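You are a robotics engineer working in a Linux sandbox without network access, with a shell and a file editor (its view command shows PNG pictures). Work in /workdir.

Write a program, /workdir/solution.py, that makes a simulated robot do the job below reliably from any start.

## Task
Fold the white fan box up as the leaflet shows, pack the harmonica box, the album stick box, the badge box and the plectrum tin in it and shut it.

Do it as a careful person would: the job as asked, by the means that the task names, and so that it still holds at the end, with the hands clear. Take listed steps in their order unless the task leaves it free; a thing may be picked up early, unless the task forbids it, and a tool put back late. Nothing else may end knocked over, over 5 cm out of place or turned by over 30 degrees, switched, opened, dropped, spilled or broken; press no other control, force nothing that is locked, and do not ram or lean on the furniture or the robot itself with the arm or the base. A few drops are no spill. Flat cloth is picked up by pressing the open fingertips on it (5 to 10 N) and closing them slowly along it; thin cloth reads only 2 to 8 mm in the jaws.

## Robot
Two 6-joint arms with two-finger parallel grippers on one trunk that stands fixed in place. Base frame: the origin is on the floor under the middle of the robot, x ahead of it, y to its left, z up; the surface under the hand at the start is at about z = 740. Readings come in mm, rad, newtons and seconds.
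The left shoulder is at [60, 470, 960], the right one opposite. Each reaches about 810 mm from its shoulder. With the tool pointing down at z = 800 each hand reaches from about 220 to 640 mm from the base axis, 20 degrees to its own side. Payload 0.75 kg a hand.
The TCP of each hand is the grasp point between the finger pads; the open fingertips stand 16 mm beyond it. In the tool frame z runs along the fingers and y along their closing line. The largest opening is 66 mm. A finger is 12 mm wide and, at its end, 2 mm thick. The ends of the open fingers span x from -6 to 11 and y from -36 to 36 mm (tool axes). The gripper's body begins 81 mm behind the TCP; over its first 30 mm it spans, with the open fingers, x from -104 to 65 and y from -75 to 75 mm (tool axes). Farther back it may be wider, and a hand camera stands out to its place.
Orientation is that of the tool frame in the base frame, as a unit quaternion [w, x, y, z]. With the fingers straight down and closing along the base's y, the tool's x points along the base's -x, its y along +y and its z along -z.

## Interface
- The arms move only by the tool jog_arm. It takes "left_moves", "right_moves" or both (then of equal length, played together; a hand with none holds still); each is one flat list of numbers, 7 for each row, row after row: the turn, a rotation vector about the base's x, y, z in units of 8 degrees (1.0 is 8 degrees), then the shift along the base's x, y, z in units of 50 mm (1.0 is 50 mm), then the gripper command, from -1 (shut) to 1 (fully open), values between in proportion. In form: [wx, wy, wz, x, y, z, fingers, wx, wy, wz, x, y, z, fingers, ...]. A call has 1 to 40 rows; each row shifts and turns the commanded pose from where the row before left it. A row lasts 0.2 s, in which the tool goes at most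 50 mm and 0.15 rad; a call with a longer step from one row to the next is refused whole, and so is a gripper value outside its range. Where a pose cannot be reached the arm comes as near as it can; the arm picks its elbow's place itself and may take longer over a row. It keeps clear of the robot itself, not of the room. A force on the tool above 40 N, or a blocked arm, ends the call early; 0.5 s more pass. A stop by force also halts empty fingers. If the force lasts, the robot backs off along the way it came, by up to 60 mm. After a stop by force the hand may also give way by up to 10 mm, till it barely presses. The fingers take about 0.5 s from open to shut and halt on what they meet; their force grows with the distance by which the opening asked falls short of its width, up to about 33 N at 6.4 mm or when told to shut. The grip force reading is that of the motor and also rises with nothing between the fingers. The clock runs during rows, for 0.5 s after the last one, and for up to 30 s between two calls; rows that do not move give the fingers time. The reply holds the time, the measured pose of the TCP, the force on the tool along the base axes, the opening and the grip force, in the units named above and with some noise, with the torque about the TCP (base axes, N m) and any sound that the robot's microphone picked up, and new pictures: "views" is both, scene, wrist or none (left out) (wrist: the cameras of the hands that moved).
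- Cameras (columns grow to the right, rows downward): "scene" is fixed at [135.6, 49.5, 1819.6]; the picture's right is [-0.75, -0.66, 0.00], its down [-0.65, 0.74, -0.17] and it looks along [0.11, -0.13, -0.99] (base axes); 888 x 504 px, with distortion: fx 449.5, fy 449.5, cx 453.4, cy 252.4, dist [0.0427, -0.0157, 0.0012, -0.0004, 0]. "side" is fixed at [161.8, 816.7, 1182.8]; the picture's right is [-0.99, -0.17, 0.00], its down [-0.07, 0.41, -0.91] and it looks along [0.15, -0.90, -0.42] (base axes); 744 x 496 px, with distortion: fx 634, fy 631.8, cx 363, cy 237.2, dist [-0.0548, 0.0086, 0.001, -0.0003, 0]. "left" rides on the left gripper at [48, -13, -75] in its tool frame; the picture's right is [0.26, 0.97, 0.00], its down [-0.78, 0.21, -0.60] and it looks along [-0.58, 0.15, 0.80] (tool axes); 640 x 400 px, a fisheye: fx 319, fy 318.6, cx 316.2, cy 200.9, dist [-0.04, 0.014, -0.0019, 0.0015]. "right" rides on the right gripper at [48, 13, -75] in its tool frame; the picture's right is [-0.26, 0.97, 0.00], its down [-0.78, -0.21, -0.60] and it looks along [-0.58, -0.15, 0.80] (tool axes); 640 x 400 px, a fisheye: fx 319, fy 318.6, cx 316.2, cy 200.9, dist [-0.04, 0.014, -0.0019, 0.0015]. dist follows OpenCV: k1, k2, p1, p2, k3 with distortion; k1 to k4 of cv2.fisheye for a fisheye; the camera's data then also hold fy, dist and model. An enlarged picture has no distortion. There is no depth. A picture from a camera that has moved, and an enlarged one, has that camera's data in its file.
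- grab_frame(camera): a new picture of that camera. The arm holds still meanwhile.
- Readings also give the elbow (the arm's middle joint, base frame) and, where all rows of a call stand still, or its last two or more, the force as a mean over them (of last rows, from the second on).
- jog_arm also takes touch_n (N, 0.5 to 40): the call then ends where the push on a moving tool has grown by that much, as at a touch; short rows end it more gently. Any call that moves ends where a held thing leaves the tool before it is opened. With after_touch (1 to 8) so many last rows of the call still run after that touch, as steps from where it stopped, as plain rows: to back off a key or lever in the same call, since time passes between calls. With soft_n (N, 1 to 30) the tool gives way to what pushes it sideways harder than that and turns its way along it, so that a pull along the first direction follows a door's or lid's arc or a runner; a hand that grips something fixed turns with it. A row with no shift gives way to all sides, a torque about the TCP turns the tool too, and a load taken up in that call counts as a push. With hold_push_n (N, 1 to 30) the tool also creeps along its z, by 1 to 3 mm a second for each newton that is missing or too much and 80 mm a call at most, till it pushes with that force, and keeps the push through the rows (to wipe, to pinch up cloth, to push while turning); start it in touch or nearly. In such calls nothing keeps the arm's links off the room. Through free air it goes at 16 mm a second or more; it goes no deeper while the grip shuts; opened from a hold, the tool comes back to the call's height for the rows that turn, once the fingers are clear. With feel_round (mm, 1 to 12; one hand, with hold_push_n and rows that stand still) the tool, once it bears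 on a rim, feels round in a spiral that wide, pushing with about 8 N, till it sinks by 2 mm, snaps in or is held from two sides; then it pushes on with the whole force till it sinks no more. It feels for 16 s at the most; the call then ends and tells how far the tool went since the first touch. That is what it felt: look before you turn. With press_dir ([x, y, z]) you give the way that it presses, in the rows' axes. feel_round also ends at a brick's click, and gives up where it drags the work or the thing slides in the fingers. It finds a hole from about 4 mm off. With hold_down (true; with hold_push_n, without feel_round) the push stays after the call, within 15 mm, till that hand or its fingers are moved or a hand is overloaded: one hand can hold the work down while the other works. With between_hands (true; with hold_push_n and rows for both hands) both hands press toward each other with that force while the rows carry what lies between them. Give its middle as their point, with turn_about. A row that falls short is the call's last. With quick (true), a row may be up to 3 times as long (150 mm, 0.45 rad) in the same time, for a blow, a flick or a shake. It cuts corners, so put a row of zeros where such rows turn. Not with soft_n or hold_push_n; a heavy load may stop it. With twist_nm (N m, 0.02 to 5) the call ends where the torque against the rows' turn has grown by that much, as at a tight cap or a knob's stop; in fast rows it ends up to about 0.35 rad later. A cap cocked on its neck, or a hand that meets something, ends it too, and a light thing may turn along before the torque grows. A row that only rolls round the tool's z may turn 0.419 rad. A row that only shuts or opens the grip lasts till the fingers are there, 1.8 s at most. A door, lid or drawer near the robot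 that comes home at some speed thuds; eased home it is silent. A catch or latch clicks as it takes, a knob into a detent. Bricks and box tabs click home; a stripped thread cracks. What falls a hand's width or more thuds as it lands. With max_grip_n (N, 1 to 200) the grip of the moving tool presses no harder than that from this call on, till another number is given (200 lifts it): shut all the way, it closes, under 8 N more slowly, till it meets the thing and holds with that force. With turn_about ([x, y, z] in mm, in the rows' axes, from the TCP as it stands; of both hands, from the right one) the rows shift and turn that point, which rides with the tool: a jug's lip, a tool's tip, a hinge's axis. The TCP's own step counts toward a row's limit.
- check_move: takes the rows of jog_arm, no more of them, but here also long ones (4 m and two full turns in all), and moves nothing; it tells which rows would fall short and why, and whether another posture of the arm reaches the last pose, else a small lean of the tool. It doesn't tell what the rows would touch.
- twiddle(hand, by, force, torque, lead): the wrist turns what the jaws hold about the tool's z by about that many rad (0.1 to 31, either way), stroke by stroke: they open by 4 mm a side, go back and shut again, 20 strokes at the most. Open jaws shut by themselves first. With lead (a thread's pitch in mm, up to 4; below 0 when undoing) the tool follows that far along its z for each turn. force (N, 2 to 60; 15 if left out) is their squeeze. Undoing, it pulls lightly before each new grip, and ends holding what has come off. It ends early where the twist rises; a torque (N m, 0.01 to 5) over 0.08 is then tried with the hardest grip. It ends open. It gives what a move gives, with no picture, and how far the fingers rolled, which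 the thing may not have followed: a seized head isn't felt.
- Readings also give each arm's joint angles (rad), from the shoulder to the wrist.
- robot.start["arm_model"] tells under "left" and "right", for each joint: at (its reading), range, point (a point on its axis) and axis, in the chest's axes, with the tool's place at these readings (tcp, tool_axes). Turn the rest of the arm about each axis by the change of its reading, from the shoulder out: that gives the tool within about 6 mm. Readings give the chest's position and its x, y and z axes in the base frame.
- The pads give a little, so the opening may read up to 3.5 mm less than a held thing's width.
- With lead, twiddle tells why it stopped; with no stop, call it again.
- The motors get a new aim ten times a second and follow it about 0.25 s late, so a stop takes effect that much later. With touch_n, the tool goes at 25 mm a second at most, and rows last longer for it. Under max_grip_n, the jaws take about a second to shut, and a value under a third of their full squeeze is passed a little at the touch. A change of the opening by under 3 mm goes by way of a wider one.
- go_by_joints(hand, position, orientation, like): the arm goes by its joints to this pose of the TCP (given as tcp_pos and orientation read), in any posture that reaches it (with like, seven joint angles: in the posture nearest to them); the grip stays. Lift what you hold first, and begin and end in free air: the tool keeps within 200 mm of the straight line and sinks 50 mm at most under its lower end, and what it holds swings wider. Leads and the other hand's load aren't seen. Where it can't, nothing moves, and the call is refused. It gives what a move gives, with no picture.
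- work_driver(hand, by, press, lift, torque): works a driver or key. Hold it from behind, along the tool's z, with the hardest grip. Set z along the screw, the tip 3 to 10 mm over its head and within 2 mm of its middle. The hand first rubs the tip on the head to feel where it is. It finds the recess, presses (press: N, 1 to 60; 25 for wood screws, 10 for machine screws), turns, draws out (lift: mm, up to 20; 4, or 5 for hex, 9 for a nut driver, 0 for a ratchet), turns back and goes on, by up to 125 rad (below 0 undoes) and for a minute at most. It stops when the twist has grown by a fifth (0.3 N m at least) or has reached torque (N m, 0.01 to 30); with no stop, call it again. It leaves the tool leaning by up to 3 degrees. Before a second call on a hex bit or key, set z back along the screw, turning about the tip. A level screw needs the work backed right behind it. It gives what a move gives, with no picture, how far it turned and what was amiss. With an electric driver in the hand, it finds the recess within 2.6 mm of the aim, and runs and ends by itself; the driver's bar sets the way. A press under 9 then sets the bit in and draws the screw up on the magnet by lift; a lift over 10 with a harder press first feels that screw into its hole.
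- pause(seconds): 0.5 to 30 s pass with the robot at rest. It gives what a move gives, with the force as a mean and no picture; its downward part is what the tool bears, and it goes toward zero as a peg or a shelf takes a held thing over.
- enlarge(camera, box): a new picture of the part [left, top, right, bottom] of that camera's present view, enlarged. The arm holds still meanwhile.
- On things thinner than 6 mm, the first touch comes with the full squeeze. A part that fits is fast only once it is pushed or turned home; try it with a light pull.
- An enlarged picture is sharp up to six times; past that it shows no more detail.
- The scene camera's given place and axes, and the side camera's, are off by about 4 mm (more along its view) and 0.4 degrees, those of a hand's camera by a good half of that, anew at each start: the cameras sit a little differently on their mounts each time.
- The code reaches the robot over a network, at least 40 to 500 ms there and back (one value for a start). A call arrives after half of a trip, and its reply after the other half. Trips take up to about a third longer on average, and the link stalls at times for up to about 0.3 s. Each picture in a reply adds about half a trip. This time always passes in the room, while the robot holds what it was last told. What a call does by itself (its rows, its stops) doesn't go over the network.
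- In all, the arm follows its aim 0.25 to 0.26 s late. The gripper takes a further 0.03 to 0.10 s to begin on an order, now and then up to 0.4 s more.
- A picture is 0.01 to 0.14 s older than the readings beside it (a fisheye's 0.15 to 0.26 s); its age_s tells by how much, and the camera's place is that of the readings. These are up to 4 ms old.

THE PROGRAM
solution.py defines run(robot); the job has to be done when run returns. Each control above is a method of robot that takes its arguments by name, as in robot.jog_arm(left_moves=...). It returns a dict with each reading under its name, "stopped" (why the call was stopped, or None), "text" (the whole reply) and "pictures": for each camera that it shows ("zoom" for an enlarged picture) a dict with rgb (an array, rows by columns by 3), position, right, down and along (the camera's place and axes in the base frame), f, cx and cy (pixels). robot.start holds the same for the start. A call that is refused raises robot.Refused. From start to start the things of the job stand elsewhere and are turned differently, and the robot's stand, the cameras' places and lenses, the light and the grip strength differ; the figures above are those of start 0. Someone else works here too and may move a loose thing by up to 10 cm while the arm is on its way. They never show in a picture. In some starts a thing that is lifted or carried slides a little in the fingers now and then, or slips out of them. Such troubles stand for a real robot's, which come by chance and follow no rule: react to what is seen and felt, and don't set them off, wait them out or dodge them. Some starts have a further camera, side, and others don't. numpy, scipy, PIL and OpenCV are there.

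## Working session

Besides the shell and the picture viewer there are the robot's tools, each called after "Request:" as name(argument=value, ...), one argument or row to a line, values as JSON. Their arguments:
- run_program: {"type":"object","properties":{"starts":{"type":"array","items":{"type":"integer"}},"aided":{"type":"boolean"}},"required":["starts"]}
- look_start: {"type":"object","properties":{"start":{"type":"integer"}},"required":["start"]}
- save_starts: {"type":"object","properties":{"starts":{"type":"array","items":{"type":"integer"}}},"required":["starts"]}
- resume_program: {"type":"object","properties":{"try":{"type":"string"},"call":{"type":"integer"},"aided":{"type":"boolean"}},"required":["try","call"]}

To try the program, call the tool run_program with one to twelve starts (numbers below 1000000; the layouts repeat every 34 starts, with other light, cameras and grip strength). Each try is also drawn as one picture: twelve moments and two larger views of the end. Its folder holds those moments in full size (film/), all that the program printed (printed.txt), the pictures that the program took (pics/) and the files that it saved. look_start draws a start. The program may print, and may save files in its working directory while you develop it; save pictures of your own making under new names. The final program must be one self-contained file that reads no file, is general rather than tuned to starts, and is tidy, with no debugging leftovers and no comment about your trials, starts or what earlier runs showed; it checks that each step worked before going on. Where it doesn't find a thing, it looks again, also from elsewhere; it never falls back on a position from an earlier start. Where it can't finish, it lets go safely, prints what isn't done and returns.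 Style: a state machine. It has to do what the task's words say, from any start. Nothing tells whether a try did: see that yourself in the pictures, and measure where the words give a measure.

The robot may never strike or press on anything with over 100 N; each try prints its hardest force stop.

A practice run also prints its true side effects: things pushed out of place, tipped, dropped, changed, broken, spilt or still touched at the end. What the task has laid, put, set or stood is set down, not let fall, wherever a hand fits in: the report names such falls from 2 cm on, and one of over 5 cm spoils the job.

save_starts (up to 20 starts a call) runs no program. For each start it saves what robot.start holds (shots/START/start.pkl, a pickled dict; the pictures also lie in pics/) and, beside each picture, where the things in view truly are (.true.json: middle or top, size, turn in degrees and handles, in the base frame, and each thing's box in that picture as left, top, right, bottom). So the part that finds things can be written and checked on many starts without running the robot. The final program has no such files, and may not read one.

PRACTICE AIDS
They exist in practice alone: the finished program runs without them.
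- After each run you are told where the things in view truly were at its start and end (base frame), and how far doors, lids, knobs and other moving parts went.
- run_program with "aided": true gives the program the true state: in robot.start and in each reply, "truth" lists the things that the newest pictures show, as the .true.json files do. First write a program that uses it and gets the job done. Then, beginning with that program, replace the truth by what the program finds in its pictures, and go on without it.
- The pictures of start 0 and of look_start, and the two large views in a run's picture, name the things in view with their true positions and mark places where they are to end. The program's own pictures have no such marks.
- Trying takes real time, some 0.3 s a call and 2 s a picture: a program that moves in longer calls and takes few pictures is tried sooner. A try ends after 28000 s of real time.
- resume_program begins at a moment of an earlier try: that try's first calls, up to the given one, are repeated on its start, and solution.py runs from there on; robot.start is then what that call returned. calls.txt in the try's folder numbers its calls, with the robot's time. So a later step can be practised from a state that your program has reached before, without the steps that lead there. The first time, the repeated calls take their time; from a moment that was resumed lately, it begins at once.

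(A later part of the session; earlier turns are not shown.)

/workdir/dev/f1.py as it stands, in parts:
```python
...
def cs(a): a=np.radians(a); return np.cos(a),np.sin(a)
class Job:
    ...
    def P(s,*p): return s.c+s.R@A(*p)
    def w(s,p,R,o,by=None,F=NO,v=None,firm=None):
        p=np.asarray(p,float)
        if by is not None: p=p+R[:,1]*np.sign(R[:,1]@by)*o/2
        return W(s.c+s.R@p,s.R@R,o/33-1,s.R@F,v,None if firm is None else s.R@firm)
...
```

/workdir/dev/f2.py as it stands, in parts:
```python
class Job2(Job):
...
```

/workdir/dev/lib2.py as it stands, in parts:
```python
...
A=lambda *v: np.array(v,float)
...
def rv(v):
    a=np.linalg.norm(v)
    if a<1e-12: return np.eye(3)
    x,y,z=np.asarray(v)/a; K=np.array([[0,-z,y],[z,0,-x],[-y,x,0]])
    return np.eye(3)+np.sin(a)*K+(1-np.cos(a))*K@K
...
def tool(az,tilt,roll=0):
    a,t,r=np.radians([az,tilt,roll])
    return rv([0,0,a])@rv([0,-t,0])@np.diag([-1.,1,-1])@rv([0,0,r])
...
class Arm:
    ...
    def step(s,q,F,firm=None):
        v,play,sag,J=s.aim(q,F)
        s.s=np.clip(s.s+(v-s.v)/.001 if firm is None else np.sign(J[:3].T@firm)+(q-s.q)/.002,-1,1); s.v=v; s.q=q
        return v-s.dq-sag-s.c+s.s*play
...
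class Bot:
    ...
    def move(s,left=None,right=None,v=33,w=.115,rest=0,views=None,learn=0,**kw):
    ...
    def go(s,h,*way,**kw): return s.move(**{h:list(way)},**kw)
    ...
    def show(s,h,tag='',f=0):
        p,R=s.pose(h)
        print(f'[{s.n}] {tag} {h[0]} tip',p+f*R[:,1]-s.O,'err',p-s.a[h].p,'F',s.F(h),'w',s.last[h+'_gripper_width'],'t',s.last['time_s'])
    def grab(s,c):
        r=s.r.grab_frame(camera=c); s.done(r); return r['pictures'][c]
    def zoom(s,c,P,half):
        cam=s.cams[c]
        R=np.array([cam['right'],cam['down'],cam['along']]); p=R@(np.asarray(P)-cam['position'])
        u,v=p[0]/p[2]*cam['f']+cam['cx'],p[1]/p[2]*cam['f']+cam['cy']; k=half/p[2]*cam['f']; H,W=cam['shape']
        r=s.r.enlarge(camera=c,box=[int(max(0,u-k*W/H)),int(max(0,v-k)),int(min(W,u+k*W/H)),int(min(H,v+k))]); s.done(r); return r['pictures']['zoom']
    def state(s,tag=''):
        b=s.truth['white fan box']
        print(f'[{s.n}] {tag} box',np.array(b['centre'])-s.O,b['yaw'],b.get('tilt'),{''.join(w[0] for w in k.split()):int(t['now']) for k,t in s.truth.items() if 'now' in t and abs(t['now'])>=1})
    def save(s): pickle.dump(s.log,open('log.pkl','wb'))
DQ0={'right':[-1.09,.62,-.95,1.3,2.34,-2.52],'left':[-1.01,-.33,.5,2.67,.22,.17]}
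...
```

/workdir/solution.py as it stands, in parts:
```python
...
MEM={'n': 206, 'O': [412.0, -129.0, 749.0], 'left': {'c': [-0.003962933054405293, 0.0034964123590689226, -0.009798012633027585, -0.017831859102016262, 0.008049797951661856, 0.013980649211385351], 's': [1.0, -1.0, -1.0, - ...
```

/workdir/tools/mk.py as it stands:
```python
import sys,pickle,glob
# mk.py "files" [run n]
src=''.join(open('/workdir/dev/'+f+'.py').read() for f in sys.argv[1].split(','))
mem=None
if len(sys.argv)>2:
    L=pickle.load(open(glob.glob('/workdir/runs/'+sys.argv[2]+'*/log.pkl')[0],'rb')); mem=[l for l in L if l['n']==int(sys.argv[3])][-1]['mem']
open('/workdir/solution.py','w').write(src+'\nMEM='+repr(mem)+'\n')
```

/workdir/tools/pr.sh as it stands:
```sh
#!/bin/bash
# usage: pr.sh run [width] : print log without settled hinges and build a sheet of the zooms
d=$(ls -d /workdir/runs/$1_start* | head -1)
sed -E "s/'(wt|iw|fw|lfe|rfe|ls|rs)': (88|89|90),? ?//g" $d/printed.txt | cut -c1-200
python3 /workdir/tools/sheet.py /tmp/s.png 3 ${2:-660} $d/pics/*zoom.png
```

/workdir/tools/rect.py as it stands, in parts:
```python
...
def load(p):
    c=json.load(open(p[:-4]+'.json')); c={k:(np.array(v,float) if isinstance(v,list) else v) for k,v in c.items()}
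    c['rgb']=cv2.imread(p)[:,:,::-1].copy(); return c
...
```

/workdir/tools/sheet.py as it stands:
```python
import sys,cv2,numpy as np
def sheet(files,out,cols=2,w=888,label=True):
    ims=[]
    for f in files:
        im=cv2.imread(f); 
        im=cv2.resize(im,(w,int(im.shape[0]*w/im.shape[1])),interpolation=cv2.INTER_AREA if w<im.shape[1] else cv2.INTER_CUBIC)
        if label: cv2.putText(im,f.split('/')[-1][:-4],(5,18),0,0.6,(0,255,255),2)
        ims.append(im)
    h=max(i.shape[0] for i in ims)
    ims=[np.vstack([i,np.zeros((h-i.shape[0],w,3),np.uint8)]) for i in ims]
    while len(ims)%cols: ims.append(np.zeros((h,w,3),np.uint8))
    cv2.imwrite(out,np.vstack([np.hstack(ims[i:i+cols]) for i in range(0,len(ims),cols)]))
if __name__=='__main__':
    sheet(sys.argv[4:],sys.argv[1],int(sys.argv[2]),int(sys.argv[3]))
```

Request:
resume_program(
  try="050_start0",
  call=206,
  aided=true,
)

```text
start 0: the program ran to its end; ended at 504 s after 45 calls; force stops 0; side effects: none; picture: runs/052_start0/film.png
truly, at the start (base frame, mm): white fan box middle [412.0, -129.0, 750.0], turned 0.0 degrees; harmonica box middle [359.0, 318.0, 760.0], turned 108.0 degrees; white fan box inside top [412.0, -127.0, 752.0], turned 0.0 degrees; album stick box middle [311.0, -363.0, 758.0], turned -176.0 degrees; badge box middle [394.0, -443.0, 758.0], turned -158.0 degrees; plectrum tin middle [282.0, 212.0, 758.0], turned -55.0 degrees; white fan box left lid wing middle [308.0, 64.0, 750.0], turned to 0.0 degrees (shut 90.0, open 0.0); white fan box lid middle [412.0, 61.0, 750.0], turned to 0.0 degrees (shut 90.0, open 0.0); white fan box left back ear middle [298.0, -32.0, 750.0], turned to 0.0 degrees (shut 90.0, open 0.0); white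 fan box back wall middle [412.0, -31.0, 750.0], turned to -0.0 degrees (shut 90.0, open 0.0); packing project board middle [397.0, -70.0, 744.0], turned -90.0 degrees; white fan box lid flap middle [412.0, 148.0, 750.0], turned to 0.0 degrees (shut 90.0, open 0.0); white fan box left side middle [297.0, -129.0, 750.0], turned to 0.0 degrees (shut 90.0, open 0.0); white fan box right lid wing middle [516.0, 64.0, 750.0], turned to 0.0 degrees (shut 90.0, open 0.0); white fan box right back ear middle [526.0, -32.0, 750.0], turned to 0.0 degrees (shut 90.0, open 0.0); white fan box right side middle [527.0, -129.0, 750.0], turned to 0.0 degrees (shut 90.0, open 0.0)
truly, at the end (base frame, mm): white fan box middle [402.0, -127.0, 750.0], turned -1.0 degrees; harmonica box middle [400.0, -79.0, 763.0], turned -1.0 degrees; white fan box inside top [402.0, -126.0, 752.0], turned -1.0 degrees; album stick box middle [402.0, -146.0, 761.0], turned -90.0 degrees; badge box middle [350.0, -136.0, 761.0], turned 180.0 degrees; plectrum tin middle [443.0, -134.0, 761.0], turned 18.0 degrees; white fan box lid flap middle [402.0, -185.0, 822.0], turned to 90.4 degrees (shut 90.0, open 0.0); white fan box wall top middle [402.0, -196.0, 802.0], turned to 86.7 degrees (shut 90.0, open 0.0); white fan box front wall middle [402.0, -199.0, 776.0], turned to 89.4 degrees (shut 90.0, open 0.0); white fan box inner wall middle [402.0, -192.0, 777.0], turned to 92.4 degrees (shut 90.0, open 0.0); white fan box right front ear middle [462.0, -196.0, 776.0], turned to 89.6 degrees (shut 90.0, open 0.0); white fan box lid middle [403.0, -115.0, 822.0], turned to 76.3 degrees (shut 90.0, open 0.0); white fan box left lid wing middle [318.0, -123.0, 805.0], turned to 89.5 degrees (shut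 90.0, open 0.0); white fan box right lid wing middle [487.0, -125.0, 805.0], turned to 91.2 degrees (shut 90.0, open 0.0); white fan box left side middle [313.0, -126.0, 776.0], turned to 89.1 degrees (shut 90.0, open 0.0); white fan box right side middle [492.0, -128.0, 776.0], turned to 89.1 degrees (shut 90.0, open 0.0)
truly, parts that move: white fan box left lid wing turns from 90 (shut) to 0 (open) degrees: 0 at the start, 0 to 89.5 on the way, 89.5 at the end; white fan box lid turns from 90 (shut) to 0 (open) degrees: 0 at the start, -0.1 to 76.3 on the way, 76.3 at the end; white fan box left back ear turns from 90 (shut) to 0 (open) degrees: 0 at the start, 0 to 92.7 on the way, 90.2 at the end; white fan box back wall turns from 90 (shut) to 0 (open) degrees: -0 at the start, -0 to 90.6 on the way, 88.2 at the end; white fan box lid flap turns from 90 (shut) to 0 (open) degrees: 0 at the start, 0 to 95.6 on the way, 90.4 at the end; white fan box left side turns from 90 (shut) to 0 (open) degrees: 0 at the start, 0 to 89.1 on the way, 89.1 at the end; white fan box right lid wing turns from 90 (shut) to 0 (open) degrees: 0 at the start, 0 to 91.3 on the way, 91.2 at the end; white fan box right back ear turns from 90 (shut) to 0 (open) degrees: 0 at the start, 0 to 92.2 on the way, 90.3 at the end
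.5 100.9] err [ 3.4  3.4 -0.7] F [-2.5  6.   2. ] w 0.0 t 481.8
[236] lid 75 box [-12.   9.   1.] -1.0 0 {'wt': 87, 'iw': 92, 'fw': 89, 'lf': 50, 'lfe': 89, 'rfe': 89, 'ls': 89, 'rs': 89, 'l': 8, 'llw': 89, 'rlw': 91, 'bw': 90, 'lbe': 92, 'rbe': 92}
[237] lid 55 l [  4.8  45.2 101.5] err [ 4.9  3.7 -0. ] F [-0.7  3.7  1.1] w 57.4 t 483.4
[237] lid 55 box [-11.   8.   3.] -1.0 2 {'wt': 86, 'iw': 92, 'fw': 90, 'lf': 50, 'lfe': 90, 'rfe': 90, 'ls': 89, 'rs': 89, 'l': 27, 'llw': 89, 'rlw': 91, 'bw': 90, 'lbe': 92, 'rbe': 92}
[239] lid 27 l [ 4.8 25.5 82.8] err [4.5 2.1 2. ] F [-1.5  3.   2.1] w 64.5 t 485.8
[239] lid 27 box [-12.   7.   1.] -1.0 0 {'wt': 86, 'iw': 92, 'fw': 90, 'lf': 50, 'lfe': 89, 'rfe': 89, 'ls': 89, 'rs': 89, 'l': 55, 'llw': 89, 'rlw': 91, 'bw': 90, 'lbe': 92, 'rbe': 92}
[242] flap r [  1.8 -61.5  81.9] err [ 1.7 -4.1 -1. ] F [-2.8 -4.6  1.8] w 51.0 t 492.1
[242] flap box [-11.   8.   1.] -1.0 0 {'wt': 86, 'iw': 92, 'fw': 89, 'lf': 95, 'lfe': 89, 'rfe': 89, 'ls': 89, 'rs': 89, 'l': 64, 'llw': 89, 'rlw': 91, 'bw': 86, 'lbe': 92, 'rbe': 92}
[244] lid 20 box [-11.   9.   1.] -1.0 0 {'wt': 86, 'iw': 92, 'fw': 89, 'lf': 93, 'lfe': 89, 'rfe': 89, 'ls': 89, 'rs': 89, 'l': 72, 'llw': 89, 'rlw': 91, 'bw': 85, 'lbe': 90, 'rbe': 90}
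[244]  l [ 2.8 21.9 75.8] err [2.6 1.5 1.1] F [-3.6  5.6  3. ] w 64.3 t 493.6
[244]  r [  1.5 -63.7  66.8] err [ 1.4 -3.9 -1.3] F [ 1.  -2.   1.7] w 50.8 t 493.6
[245] lid 12 box [-11.   9.   1.] -1.0 0 {'wt': 86, 'iw': 92, 'fw': 89, 'lf': 93, 'lfe': 89, 'rfe': 89, 'ls': 89, 'rs': 89, 'l': 74, 'llw': 89, 'rlw': 91, 'bw': 87, 'lbe': 90, 'rbe': 90}
[245]  l [ 3.4 18.7 71.5] err [3.2 0.9 4.1] F [-3.8  6.2  4.3] w 64.4 t 494.7
[245]  r [  1.5 -65.1  60.2] err [ 1.5 -3.2  2.1] F [-2.5 -4.6  7. ] w 50.7 t 494.7
[246] right off box [-11.   9.   1.] -1.0 0 {'wt': 86, 'iw': 92, 'fw': 89, 'lf': 92, 'lfe': 89, 'rfe': 89, 'ls': 89, 'rs': 89, 'l': 74, 'llw': 89, 'rlw': 91, 'bw': 87, 'lbe': 90, 'rbe': 90}
[248] down l [ 5.1 12.9 72. ] err [ 5.  -3.  15.6] F [-1.6  5.9 18. ] w 60.1 t 499.0
[248] down box [-10.   3.   1.] -1.0 0 {'wt': 86, 'iw': 92, 'fw': 89, 'lf': 93, 'lfe': 89, 'rfe': 89, 'ls': 89, 'rs': 89, 'l': 73, 'llw': 89, 'rlw': 91, 'bw': 88, 'lbe': 90, 'rbe': 90}
[250] off l [ -1.2 100.2 157.2] err [-1.2 -0.5 -2.6] F [ 2.9 -2.9 -1. ] w 64.5 t 503.1
[250] off box [-10.   2.   1.] -1.0 0 {'wt': 86, 'iw': 92, 'fw': 89, 'lf': 90, 'lfe': 89, 'rfe': 89, 'ls': 89, 'rs': 89, 'l': 76, 'llw': 89, 'rlw': 91, 'bw': 88, 'lbe': 90, 'rbe': 90}
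```

```bash
cd /workdir; tools/pr.sh 052
```

```text
{'name': 'harmonica box', 'centre': [359.0, 318.0, 760.0], 'size': [104.0, 32.0, 22.0], 'yaw': 108.0, 'tilt': 0, 'foot_top_z': [749.0, 771.0]}
az 108.0 [ 0.6  0.6  1.9 -0.3  1.1  2.7]
[210] gripped l [-50.4 440.8   7. ] err [-0.7  0.5 -1.4] F [ 0.8 -0.8  1.4] w 31.1 t 393.6
  IK left [ -8.   52.9 138.3] 7.1 [ 1.1  1.2  0.2 -0.4  1.6  1.1]
[211] above l [ 0.1 43.2 67.4] err [-3.2 -0.7 -5.9] F [ 1.1 -2.8 -1.9] w 31.1 t 400.2
  IK left [-8.  52.9 13.3] 3.6 [ 1.1  1.2  0.5 -0.4  1.2  1.2]
[212] down l [-0.2 47.4 10.4] err [-3.4  3.5 -2.9] F [ 1.7 -3.6  2.3] w 31.1 t 402.6
  IK left [-8.  52.9 13.3] 3.6 [ 1.1  1.2  0.5 -0.4  1.2  1.2]
  IK left [-8.  52.9 13.3] 3.6 [ 1.1  1.2  0.5 -0.4  1.2  1.2]
  IK left [-8.  52.9 13.3] 3.6 [ 1.1  1.2  0.5 -0.4  1.2  1.2]
  IK left [ -8.   52.9 143.3] 8.1 [ 1.1  1.1  0.2 -0.4  1.6  1.1]
[213]  box [-12.   9.   1.] -1.0 0 {'wt': 87, 'iw': 92, 'lf': 50, 'llw': 89, 'rlw': 91, 'bw': 15, 'lbe': 92, 'rbe': 92}
   at [-2.8 48.  14. ] -1.0
{'name': 'album stick box', 'centre': [311.0, -363.0, 758.0], 'size': [70.0, 30.0, 18.0], 'yaw': -176.0, 'tilt': 0, 'foot_top_z': [749.0, 767.0]}
az 4.0 [0.4 0.3 2.4 0.  0.5 0.3]
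[215] gripped r [ -84.4 -245.6    5.1] err [ 0.3 -1.1 -0.9] F [1.5 0.8 5.3] w 28.2 t 413.7
[216] above r [ -2.3 -15.9  69.5] err [-2.2  1.1 -1.5] F [0.3 0.  0.8] w 28.2 t 419.2
[217] down r [ -1.9 -16.1  10.5] err [-1.9  0.9 -0.5] F [-0.2  0.   0.1] w 28.2 t 421.7
[218]  box [-12.   9.   1.] -1.0 0 {'wt': 87, 'iw': 92, 'lf': 50, 'llw': 89, 'rlw': 91, 'bw': 15, 'lbe': 92, 'rbe': 92}
   at [ -0.7 -18.   12. ] -90.0
{'name': 'badge box', 'centre': [394.0, -443.0, 758.0], 'size': [44.0, 44.0, 18.0], 'yaw': -158.0, 'tilt': 0, 'foot_top_z': [749.0, 767.0]}
az 22.0 [ 0.1  0.4  2.2 -0.   0.6 -0.3]
[220] gripped r [  -0.8 -325.     4.9] err [-0.5 -1.9 -1.1] F [0.6 0.  1.2] w 42.1 t 433.3
[221] above r [-52.4  -8.2  70.6] err [-3.4  1.9 -0.4] F [0.2 0.1 1.4] w 42.1 t 438.2
[222] down r [-50.8  -7.5  11.3] err [-1.8  2.6  0.3] F [-0.1  1.3 -0.2] w 42.1 t 440.6
[223]  box [-12.   9.   1.] -1.0 0 {'wt': 87, 'iw': 92, 'lf': 50, 'llw': 89, 'rlw': 91, 'bw': 15, 'lbe': 92, 'rbe': 92}
   at [-51.9  -8.9  12. ] 180.0
{'name': 'plectrum tin', 'centre': [282.0, 212.0, 758.0], 'size': [49.0, 49.0, 18.0], 'yaw': -55.0, 'tilt': 0, 'foot_top_z': [749.0, 767.0]}
az 245.0 [ 0.5  0.4  2.3  1.   0.7 -2.4]
[225] gripped l [-122.2  324.9   11.1] err [ 3.4 -1.   2.2] F [-0.6  0.6  2.4] w 47.0 t 453.5
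  IK left [ 40.  -11.7 138.9] 21.0 [ 1.1  1.2  0.2 -0.2  1.2  0.4]
  IK left [ 40.  -11.7  73.9] 16.5 [ 1.1  1.2  0.4 -0.2  1.   0.4]
[226] above l [40.5 -5.6 70.7] err [-11.6  14.4  -3.2] F [-1.7  3.   0.7] w 46.9 t 459.6
  IK left [ 40.  -11.7  33.9] 20.1 [ 1.1  1.2  0.5 -0.2  0.9  0.4]
  IK left [ 40.  -11.7  13.9] 23.6 [ 1.1  1.2  0.6 -0.2  0.8  0.5]
[227] down l [41.3 -6.9 31.7] err [-10.8  13.1  17.7] F [ 3.8 -6.5  3.5] w 46.9 t 461.9
  IK left [ 40.  -11.7  13.9] 23.6 [ 1.1  1.2  0.6 -0.2  0.8  0.5]
  IK left [ 40.  -11.7  13.9] 23.6 [ 1.1  1.2  0.6 -0.2  0.8  0.5]
  IK left [ 40.  -11.7  13.9] 23.6 [ 1.1  1.2  0.6 -0.2  0.8  0.5]
  IK left [ 40.  -11.7  38.9] 18.3 [ 1.1  1.2  0.5 -0.2  0.9  0.4]
  IK left [ 40.  -11.7 143.9] 21.9 [ 1.1  1.2  0.2 -0.2  1.2  0.4]
[228]  box [-12.   9.   1.] -1.0 0 {'wt': 87, 'iw': 92, 'lf': 50, 'llw': 89, 'rlw': 91, 'bw': 15, 'lbe': 92, 'rbe': 92}
   at [40.1 -4.3 20. ] 19.0
[231] under box [-12.   9.   1.] -1.0 0 {'wt': 87, 'iw': 92, 'lf': 50, 'llw': 89, 'rlw': 91, 'bw': 15, 'lbe': 92, 'rbe': 92}
[232] lid 60 l [  1.  161.5 143.4] err [ 1.   1.9 -2.3] F [-2.8  3.   0.6] w 0.0 t 477.5
[232] lid 60 box [-12.   9.   1.] -1.0 0 {'wt': 87, 'iw': 92, 'lf': 50, 'l': 4, 'llw': 89, 'rlw': 91, 'bw': 15, 'lbe': 92, 'rbe': 92}
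[234] lid up l [  2.1  82.3 102. ] err [ 2.2  3.6 -2.8] F [-3.2  5.  -0.1] w 0.0 t 480.0
[234] lid up box [-12.   9.   1.] -1.0 0 {'wt': 87, 'iw': 92, 'lf': 50, 'l': 6, 'llw': 89, 'rlw': 91, 'bw': 81, 'lbe': 92, 'rbe': 92}
[236] lid 75 l [  3.4  65.5 100.9] err [ 3.4  3.4 -0.7] F [-2.5  6.   2. ] w 0.0 t 481.8
[236] lid 75 box [-12.   9.   1.] -1.0 0 {'wt': 87, 'iw': 92, 'lf': 50, 'l': 8, 'llw': 89, 'rlw': 91, 'bw': 90, 'lbe': 92, 'rbe': 92}
[237] lid 55 l [  4.8  45.2 101.5] err [ 4.9  3.7 -0. ] F [-0.7  3.7  1.1] w 57.4 t 483.4
[237] lid 55 box [-11.   8.   3.] -1.0 2 {'wt': 86, 'iw': 92, 'lf': 50, 'l': 27, 'llw': 89, 'rlw': 91, 'bw': 90, 'lbe': 92, 'rbe': 92}
[239] lid 27 l [ 4.8 25.5 82.8] err [4.5 2.1 2. ] F [-1.5  3.   2.1] w 64.5 t 485.8
[239] lid 27 box [-12.   7.   1.] -1.0 0 {'wt': 86, 'iw': 92, 'lf': 50, 'l': 55, 'llw': 89, 'rlw': 91, 'bw': 90, 'lbe': 92, 'rbe': 92}
[242] flap r [  1.8 -61.5  81.9] err [ 1.7 -4.1 -1. ] F [-2.8 -4.6  1.8] w 51.0 t 492.1
[242] flap box [-11.   8.   1.] -1.0 0 {'wt': 86, 'iw': 92, 'lf': 95, 'l': 64, 'llw': 89, 'rlw': 91, 'bw': 86, 'lbe': 92, 'rbe': 92}
[244] lid 20 box [-11.   9.   1.] -1.0 0 {'wt': 86, 'iw': 92, 'lf': 93, 'l': 72, 'llw': 89, 'rlw': 91, 'bw': 85, 'lbe': 90, 'rbe': 90}
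[244]  l [ 2.8 21.9 75.8] err [2.6 1.5 1.1] F [-3.6  5.6  3. ] w 64.3 t 493.6
[244]  r [  1.5 -63.7  66.8] err [ 1.4 -3.9 -1.3] F [ 1.  -2.   1.7] w 50.8 t 493.6
[245] lid 12 box [-11.   9.   1.] -1.0 0 {'wt': 86, 'iw': 92, 'lf': 93, 'l': 74, 'llw': 89, 'rlw': 91, 'bw': 87, 'lbe': 90, 'rbe': 90}
[245]  l [ 3.4 18.7 71.5] err [3.2 0.9 4.1] F [-3.8  6.2  4.3] w 64.4 t 494.7
[245]  r [  1.5 -65.1  60.2] err [ 1.5 -3.2  2.1] F [-2.5 -4.6  7. ] w 50.7 t 494.7
[246] right off box [-11.   9.   1.] -1.0 0 {'wt': 86, 'iw': 92, 'lf': 92, 'l': 74, 'llw': 89, 'rlw': 91, 'bw': 87, 'lbe': 90, 'rbe': 90}
[248] down l [ 5.1 12.9 72. ] err [ 5.  -3.  15.6] F [-1.6  5.9 18. ] w 60.1 t 499.0
[248] down box [-10.   3.   1.] -1.0 0 {'wt': 86, 'iw': 92, 'lf': 93, 'l': 73, 'llw': 89, 'rlw': 91, 'bw': 88, 'lbe': 90, 'rbe': 90}
[250] off l [ -1.2 100.2 157.2] err [-1.2 -0.5 -2.6] F [ 2.9 -2.9 -1. ] w 64.5 t 503.1
[250] off box [-10.   2.   1.] -1.0 0 {'wt': 86, 'iw': 92, 'lf': 90, 'l': 76, 'llw': 89, 'rlw': 91, 'bw': 88, 'lbe': 90, 'rbe': 90}
```

View /tmp/s.png

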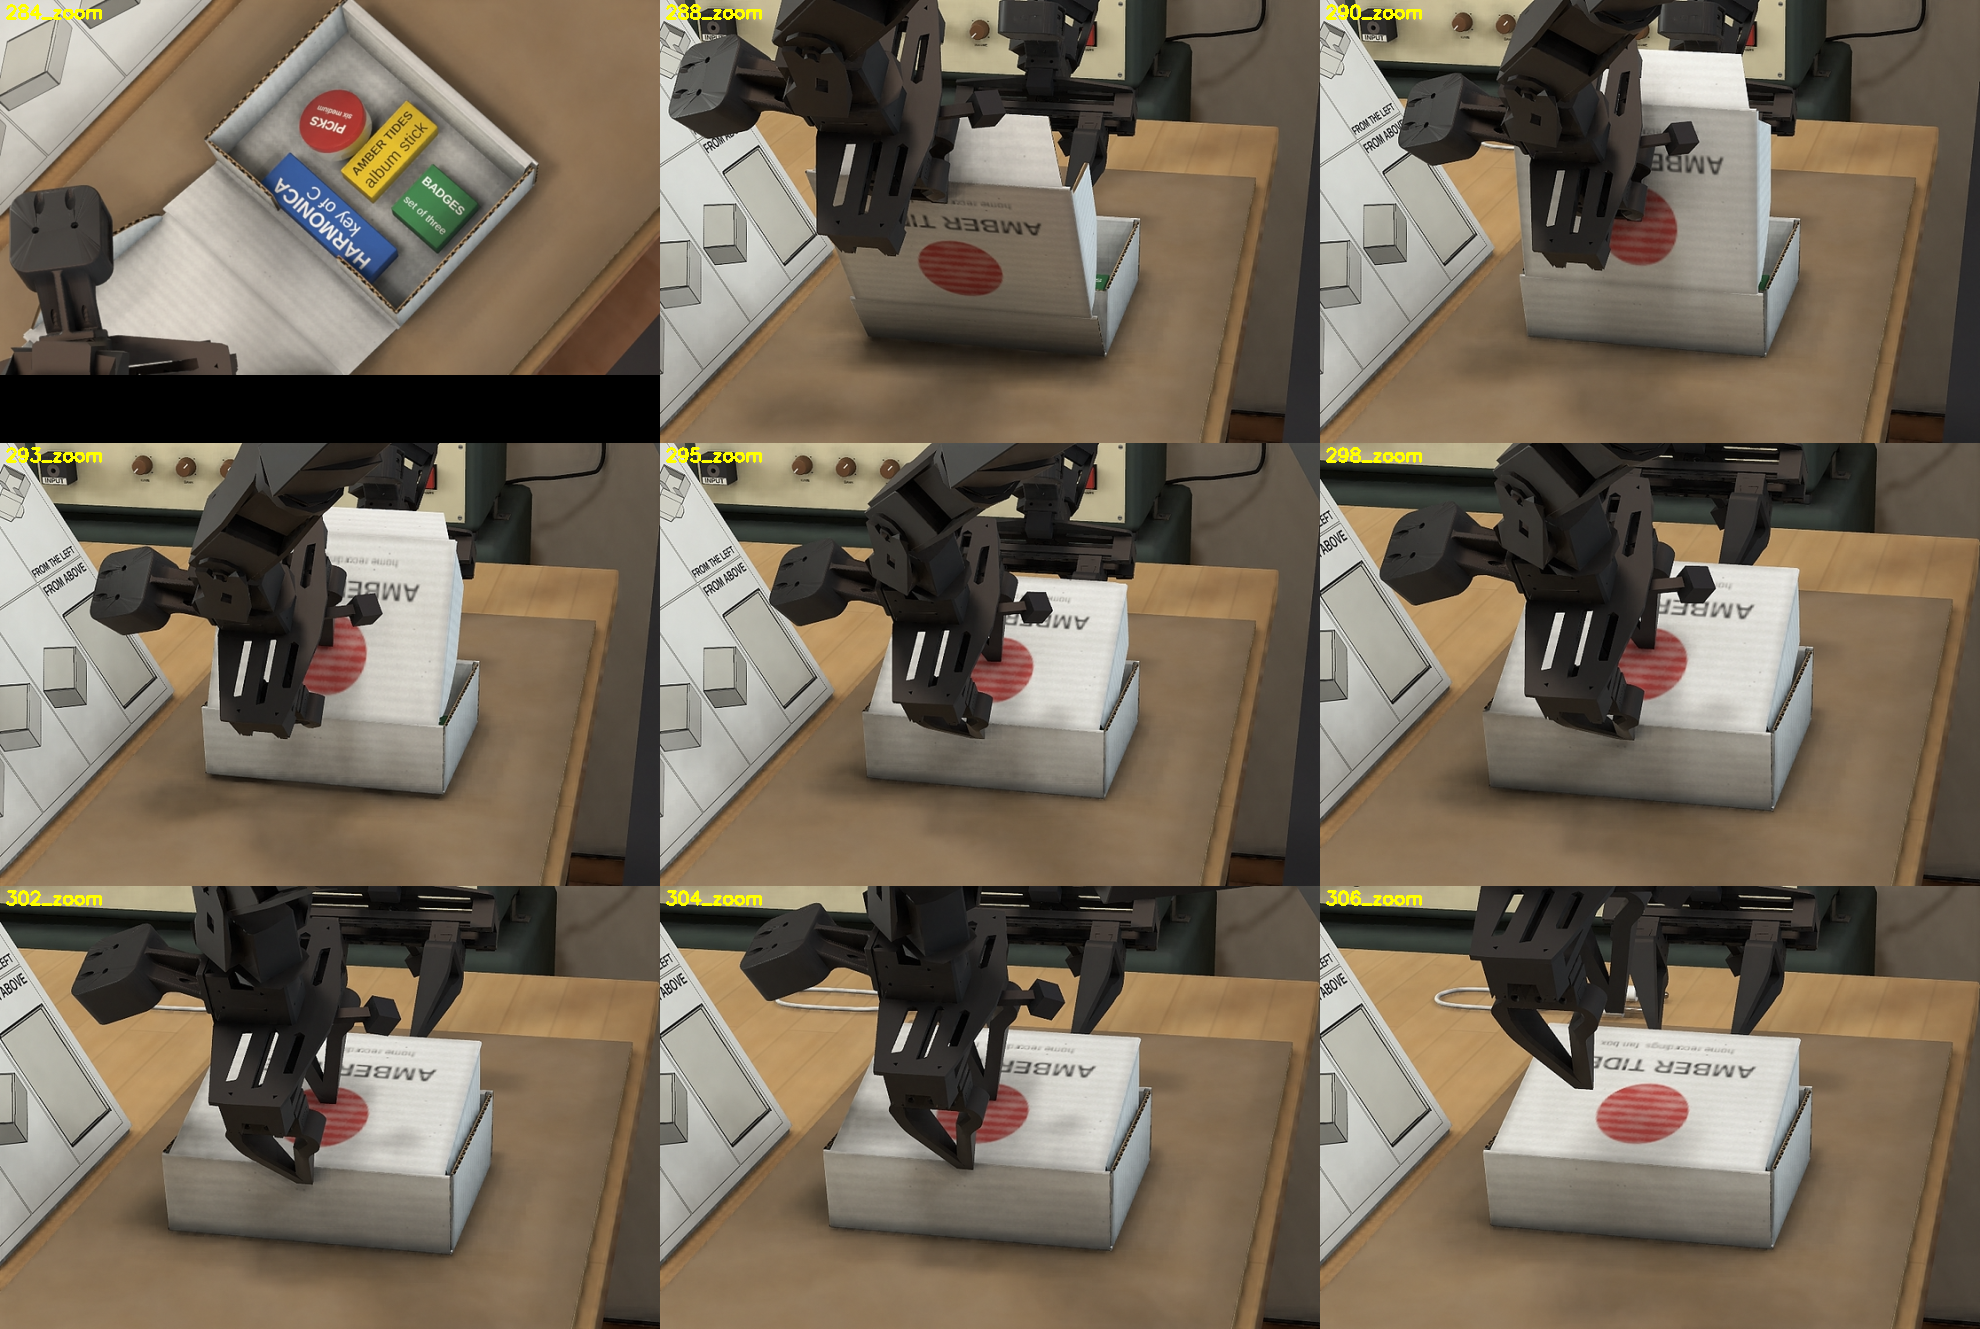

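```bash
cd /workdir
cat > dev/e27.py <<'E'
def run(robot):
    b=Bot(robot,DQ0,MEM); b.grab('scene'); s=Job2(b)
    h='left'; R0=tool(0,0); Rr=tool(90,45)
    def at(y,z,lean=45,o=0,v=16,F=NO):
        R=rv(-X*np.radians(lean))@R0; return s.w((0,y,z),R,o,Y,F,v)
    def lid(e,lean,r=56,o=64,N=3,**k): c,n=cs(e); return at(72-r*c+3*n,52.5+r*n+3*c,lean,o,F=-N*Z-2*Y,**k)
    tip=lambda y,z,v=8,F=NO: s.w(A(0,y,z)+5.5*Rr[:,0],Rr,50,v=v,F=F)
    def fl(e,a,f=0,r=27,v=10): c,n=cs(e); C,N=cs(a); return tip(74-133*c+r*C+1.5*N,52.5+133*n+r*N-1.5*C,v,f*A(0,-N,C))
    b.move(left=[lid(27,36,v=4)],right=[tip(-85,48,4),tip(-120,60,15),tip(-125,130,20)])
    s.step('right','flap',fl(27,170),fl(27,195),fl(27,220,2),fl(27,240,4),fl(27,260,5)); b.zoom('side',s.P(0,0,60),140)
    for e,l,y,z in((20,31,-53,74),(12,26,-54,68)):
        b.move(left=[lid(e,l,v=3)],right=[tip(y,z,F=6*Y)],views='scene'); b.state(f'lid {e}'); s.show(h,'',Y); s.show('right','')
    b.go('right',tip(-66,70,4),tip(-90,80),views='scene'); b.state('right off'); b.zoom('side',s.P(0,0,60),140)
    s.step(h,'down',lid(6,22,v=3,o=61),lid(0,20,v=3,o=59),lid(0,20,o=59,N=8),by=Y); b.zoom('side',s.P(0,0,60),140)
    s.step(h,'off',lid(0,20,o=59),at(22,62,20,66,v=4),at(24,100,20,66,v=10),at(100,160,20,66),by=Y); b.zoom('side',s.P(0,0,60),140)
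    R=tool(90,10)
    s.step('right','press',tip(-90,110),s.w((0,-45,100),R,66),s.w((0,-45,54),R,66,v=6),s.w((0,-45,54),R,66,F=-10*Z),rest=2); b.zoom('side',s.P(0,0,60),140)
    s.step('right','free',s.w((0,-45,54),R,66),s.w((0,-45,70),R,66,v=4),s.w((0,-145,150),R,66),rest=10); b.zoom('side',s.P(0,0,60),140); b.zoom('scene',s.P(0,0,50),130)
    b.save()
E
python3 tools/mk.py lib2,f1,f2,e27 052 239
```

```text
(no output)
```

Request:
resume_program(
  try="052_start0",
  call=239,
  aided=true,
)

```text
start 0: the program ran to its end; ended at 516 s after 17 calls; force stops 0; side effects: none; picture: runs/053_start0/film.png
truly, at the start (base frame, mm): white fan box middle [412.0, -129.0, 750.0], turned 0.0 degrees; harmonica box middle [359.0, 318.0, 760.0], turned 108.0 degrees; white fan box inside top [412.0, -127.0, 752.0], turned 0.0 degrees; album stick box middle [311.0, -363.0, 758.0], turned -176.0 degrees; badge box middle [394.0, -443.0, 758.0], turned -158.0 degrees; plectrum tin middle [282.0, 212.0, 758.0], turned -55.0 degrees; white fan box left lid wing middle [308.0, 64.0, 750.0], turned to 0.0 degrees (shut 90.0, open 0.0); white fan box lid middle [412.0, 61.0, 750.0], turned to 0.0 degrees (shut 90.0, open 0.0); white fan box left back ear middle [298.0, -32.0, 750.0], turned to 0.0 degrees (shut 90.0, open 0.0); white fan box back wall middle [412.0, -31.0, 750.0], turned to -0.0 degrees (shut 90.0, open 0.0); packing project board middle [397.0, -70.0, 744.0], turned -90.0 degrees; white fan box lid flap middle [412.0, 148.0, 750.0], turned to 0.0 degrees (shut 90.0, open 0.0); white fan box left side middle [297.0, -129.0, 750.0], turned to 0.0 degrees (shut 90.0, open 0.0); white fan box right lid wing middle [516.0, 64.0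, 750.0], turned to 0.0 degrees (shut 90.0, open 0.0); white fan box right back ear middle [526.0, -32.0, 750.0], turned to 0.0 degrees (shut 90.0, open 0.0); white fan box right side middle [527.0, -129.0, 750.0], turned to 0.0 degrees (shut 90.0, open 0.0)
truly, at the end (base frame, mm): white fan box middle [400.0, -123.0, 750.0], turned -1.0 degrees; harmonica box middle [398.0, -75.0, 763.0], turned -1.0 degrees; white fan box inside top [400.0, -121.0, 752.0], turned -1.0 degrees; album stick box middle [400.0, -141.0, 761.0], turned -90.0 degrees; badge box middle [347.0, -132.0, 761.0], turned 180.0 degrees; plectrum tin middle [440.0, -130.0, 761.0], turned 18.0 degrees; white fan box wall top middle [399.0, -191.0, 802.0], turned to 86.6 degrees (shut 90.0, open 0.0); white fan box back wall middle [401.0, -51.0, 776.0], turned to 88.6 degrees (shut 90.0, open 0.0); white fan box front wall middle [399.0, -195.0, 776.0], turned to 89.4 degrees (shut 90.0, open 0.0); white fan box inner wall middle [399.0, -188.0, 777.0], turned to 92.6 degrees (shut 90.0, open 0.0); white fan box lid flap middle [399.0, -184.0, 774.0], turned to 85.7 degrees (shut 90.0, open 0.0); white fan box left back ear middle [340.0, -54.0, 776.0], turned to 89.5 degrees (shut 90.0, open 0.0); white fan box right back ear middle [461.0, -55.0, 776.0], turned to 89.5 degrees (shut 90.0, open 0.0); white fan box left front ear middle [339.0, -191.0, 776.0], turned to 89.6 degrees (shut 90.0, open 0.0); white fan box right front ear middle [459.0, -192.0, 776.0], turned to 89.6 degrees (shut 90.0, open 0.0); white fan box lid middle [400.0, -117.0, 798.0], turned to 94.2 degrees (shut 90.0, open 0.0)
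truly, parts that move: white fan box left lid wing turns from 90 (shut) to 0 (open) degrees: 0 at the start, 0 to 89.5 on the way, 89.5 at the end; white fan box lid turns from 90 (shut) to 0 (open) degrees: 0 at the start, -0.1 to 94.2 on the way, 94.2 at the end; white fan box left back ear turns from 90 (shut) to 0 (open) degrees: 0 at the start, 0 to 92.7 on the way, 89.5 at the end; white fan box back wall turns from 90 (shut) to 0 (open) degrees: -0 at the start, -0 to 90.6 on the way, 88.6 at the end; white fan box lid flap turns from 90 (shut) to 0 (open) degrees: 0 at the start, 0 to 105.4 on the way, 85.7 at the end; white fan box left side turns from 90 (shut) to 0 (open) degrees: 0 at the start, 0 to 89.6 on the way, 89.6 at the end; white fan box right lid wing turns from 90 (shut) to 0 (open) degrees: 0 at the start, 0 to 91.3 on the way, 90.8 at the end; white fan box right back ear turns from 90 (shut) to 0 (open) degrees: 0 at the start, 0 to 92.2 on the way, 89.5 at the end
[242] flap r [ -0.  -56.6  82.2] err [-0.1 -2.1 -0.5] F [-1.8 -6.4  0.9] w 50.8 t 492.3
[242] flap box [-12.   7.   1.] -1.0 0 {'wt': 86, 'fw': 89, 'iw': 92, 'l': 69, 'bw': 86, 'rfe': 89, 'lf': 100, 'lfe': 89, 'rbe': 92, 'lbe': 92, 'rlw': 91, 'llw': 89, 'rs': 89}
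[244] lid 20 box [-12.   7.   1.] -1.0 0 {'wt': 86, 'fw': 89, 'iw': 92, 'l': 74, 'bw': 85, 'rfe': 89, 'lf': 102, 'lfe': 89, 'rbe': 89, 'lbe': 89, 'rlw': 91, 'llw': 89, 'rs': 89}
[244]  l [-1.5 21.2 73. ] err [-1.6  0.9 -1.5] F [-4.4  7.7  3.8] w 64.1 t 493.8
[244]  r [  0.4 -56.7  71. ] err [0.4 0.2 0.9] F [ 1.9 -4.2  0.2] w 50.7 t 493.8
[245] lid 12 box [-12.   8.   1.] -1.0 0 {'wt': 86, 'fw': 89, 'iw': 92, 'l': 80, 'bw': 86, 'rfe': 89, 'lf': 105, 'lfe': 89, 'rbe': 89, 'lbe': 89, 'rlw': 91, 'llw': 89, 'rs': 89}
[245]  l [-0.9 18.3 66.6] err [-1.   0.5 -0.6] F [-3.1  7.9  4.7] w 64.2 t 495.0
[245]  r [ -0.5 -57.7  63. ] err [-0.5  0.2 -1.1] F [ 0.4 -4.4  1. ] w 50.8 t 495.0
[246] right off box [-12.   8.   1.] -1.0 0 {'wt': 86, 'fw': 89, 'iw': 92, 'l': 81, 'bw': 86, 'rfe': 89, 'lf': 93, 'lfe': 89, 'rbe': 89, 'lbe': 89, 'rlw': 91, 'llw': 89, 'rs': 89}
[248] down l [-1.5 17.  51. ] err [-1.7  1.1 -4.4] F [ 2.7 -1.   8.2] w 59.1 t 500.0
[248] down box [-12.   6.   1.] -1.0 0 {'wt': 86, 'fw': 89, 'iw': 92, 'l': 94, 'bw': 88, 'rfe': 89, 'lf': 85, 'lfe': 89, 'rbe': 89, 'lbe': 89, 'rlw': 91, 'llw': 89, 'rs': 89}
[250] off l [ -1.9 102.4 157.4] err [-1.8  1.3 -2.1] F [ 2.2 -2.8 -0.9] w 63.7 t 504.3
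[250] off box [-12.   6.   1.] -1.0 0 {'wt': 86, 'fw': 89, 'iw': 92, 'l': 94, 'bw': 88, 'rfe': 89, 'lf': 85, 'lfe': 89, 'rbe': 89, 'lbe': 89, 'rlw': 90, 'llw': 89, 'rs': 89, 'ls': 89}
[252] press r [ -4.6 -48.6  48.5] err [-4.6 -3.5 -5.5] F [1.2 0.6 8.2] w 65.9 t 509.8
[252] press box [-12.   6.   1.] -1.0 0 {'wt': 86, 'fw': 89, 'iw': 92, 'l': 94, 'bw': 88, 'rfe': 89, 'lf': 85, 'lfe': 89, 'rbe': 89, 'lbe': 89, 'rlw': 90, 'llw': 89, 'rs': 89, 'ls': 89}
[254] free r [  -2.9 -147.   148. ] err [-2.9 -1.9 -2. ] F [2.1 2.1 0.7] w 65.8 t 514.9
[254] free box [-12.   6.   1.] -1.0 0 {'wt': 86, 'fw': 89, 'iw': 92, 'l': 94, 'bw': 88, 'rfe': 89, 'lf': 85, 'lfe': 89, 'rbe': 89, 'lbe': 89, 'rlw': 90, 'llw': 89, 'rs': 89, 'ls': 89}
```

```bash
cd /workdir; tools/pr.sh 053 >/dev/null; python3 - <<'E'
import json,glob,numpy as np
for s in range(34):
    T={}
    for f in glob.glob(f'shots/{s}/pics/*.true.json'):
        for t in json.load(open(f))['things']: T[t['name']]=t
    print(s,[(k[:3],T[k]['foot_top_z'],T[k]['tilt']) for k in('harmonica box','plectrum tin','album stick box','badge box') if k in T and (T[k]['foot_top_z'][0]!=749 or T[k]['tilt'])],[k for k in T if 'box' not in k and 'tin' not in k and 'board' not in k],end='; ')
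E
```

```text
0 [] []; 1 [] []; 2 [] []; 3 [('har', [749.0, 772.0], 1)] []; 4 [] []; 5 [] []; 6 [] []; 7 [] []; 8 [('har', [740.0, 775.0], 17)] []; 9 [] []; 10 [] []; 11 [] []; 12 [('har', [740.0, 778.0], 9)] []; 13 [('alb', [740.0, 770.0], 22)] []; 14 [] []; 15 [] []; 16 [] []; 17 [] []; 18 [] []; 19 [('har', [740.0, 776.0], 16)] []; 20 [('bad', [740.0, 775.0], 17)] []; 21 [('bad', [740.0, 773.0], 17)] []; 22 [('ple', [738.0, 771.0], 14), ('alb', [740.0, 775.0], 13)] []; 23 [('har', [740.0, 775.0], 21)] []; 24 [('bad', [740.0, 770.0], 15)] []; 25 [('har', [740.0, 778.0], 17)] []; 26 [] []; 27 [] []; 28 [('alb', [740.0, 770.0], 25)] []; 29 [] []; 30 [('har', [740.0, 778.0], 18)] []; 31 [] []; 32 [] []; 33 [] []; 
```

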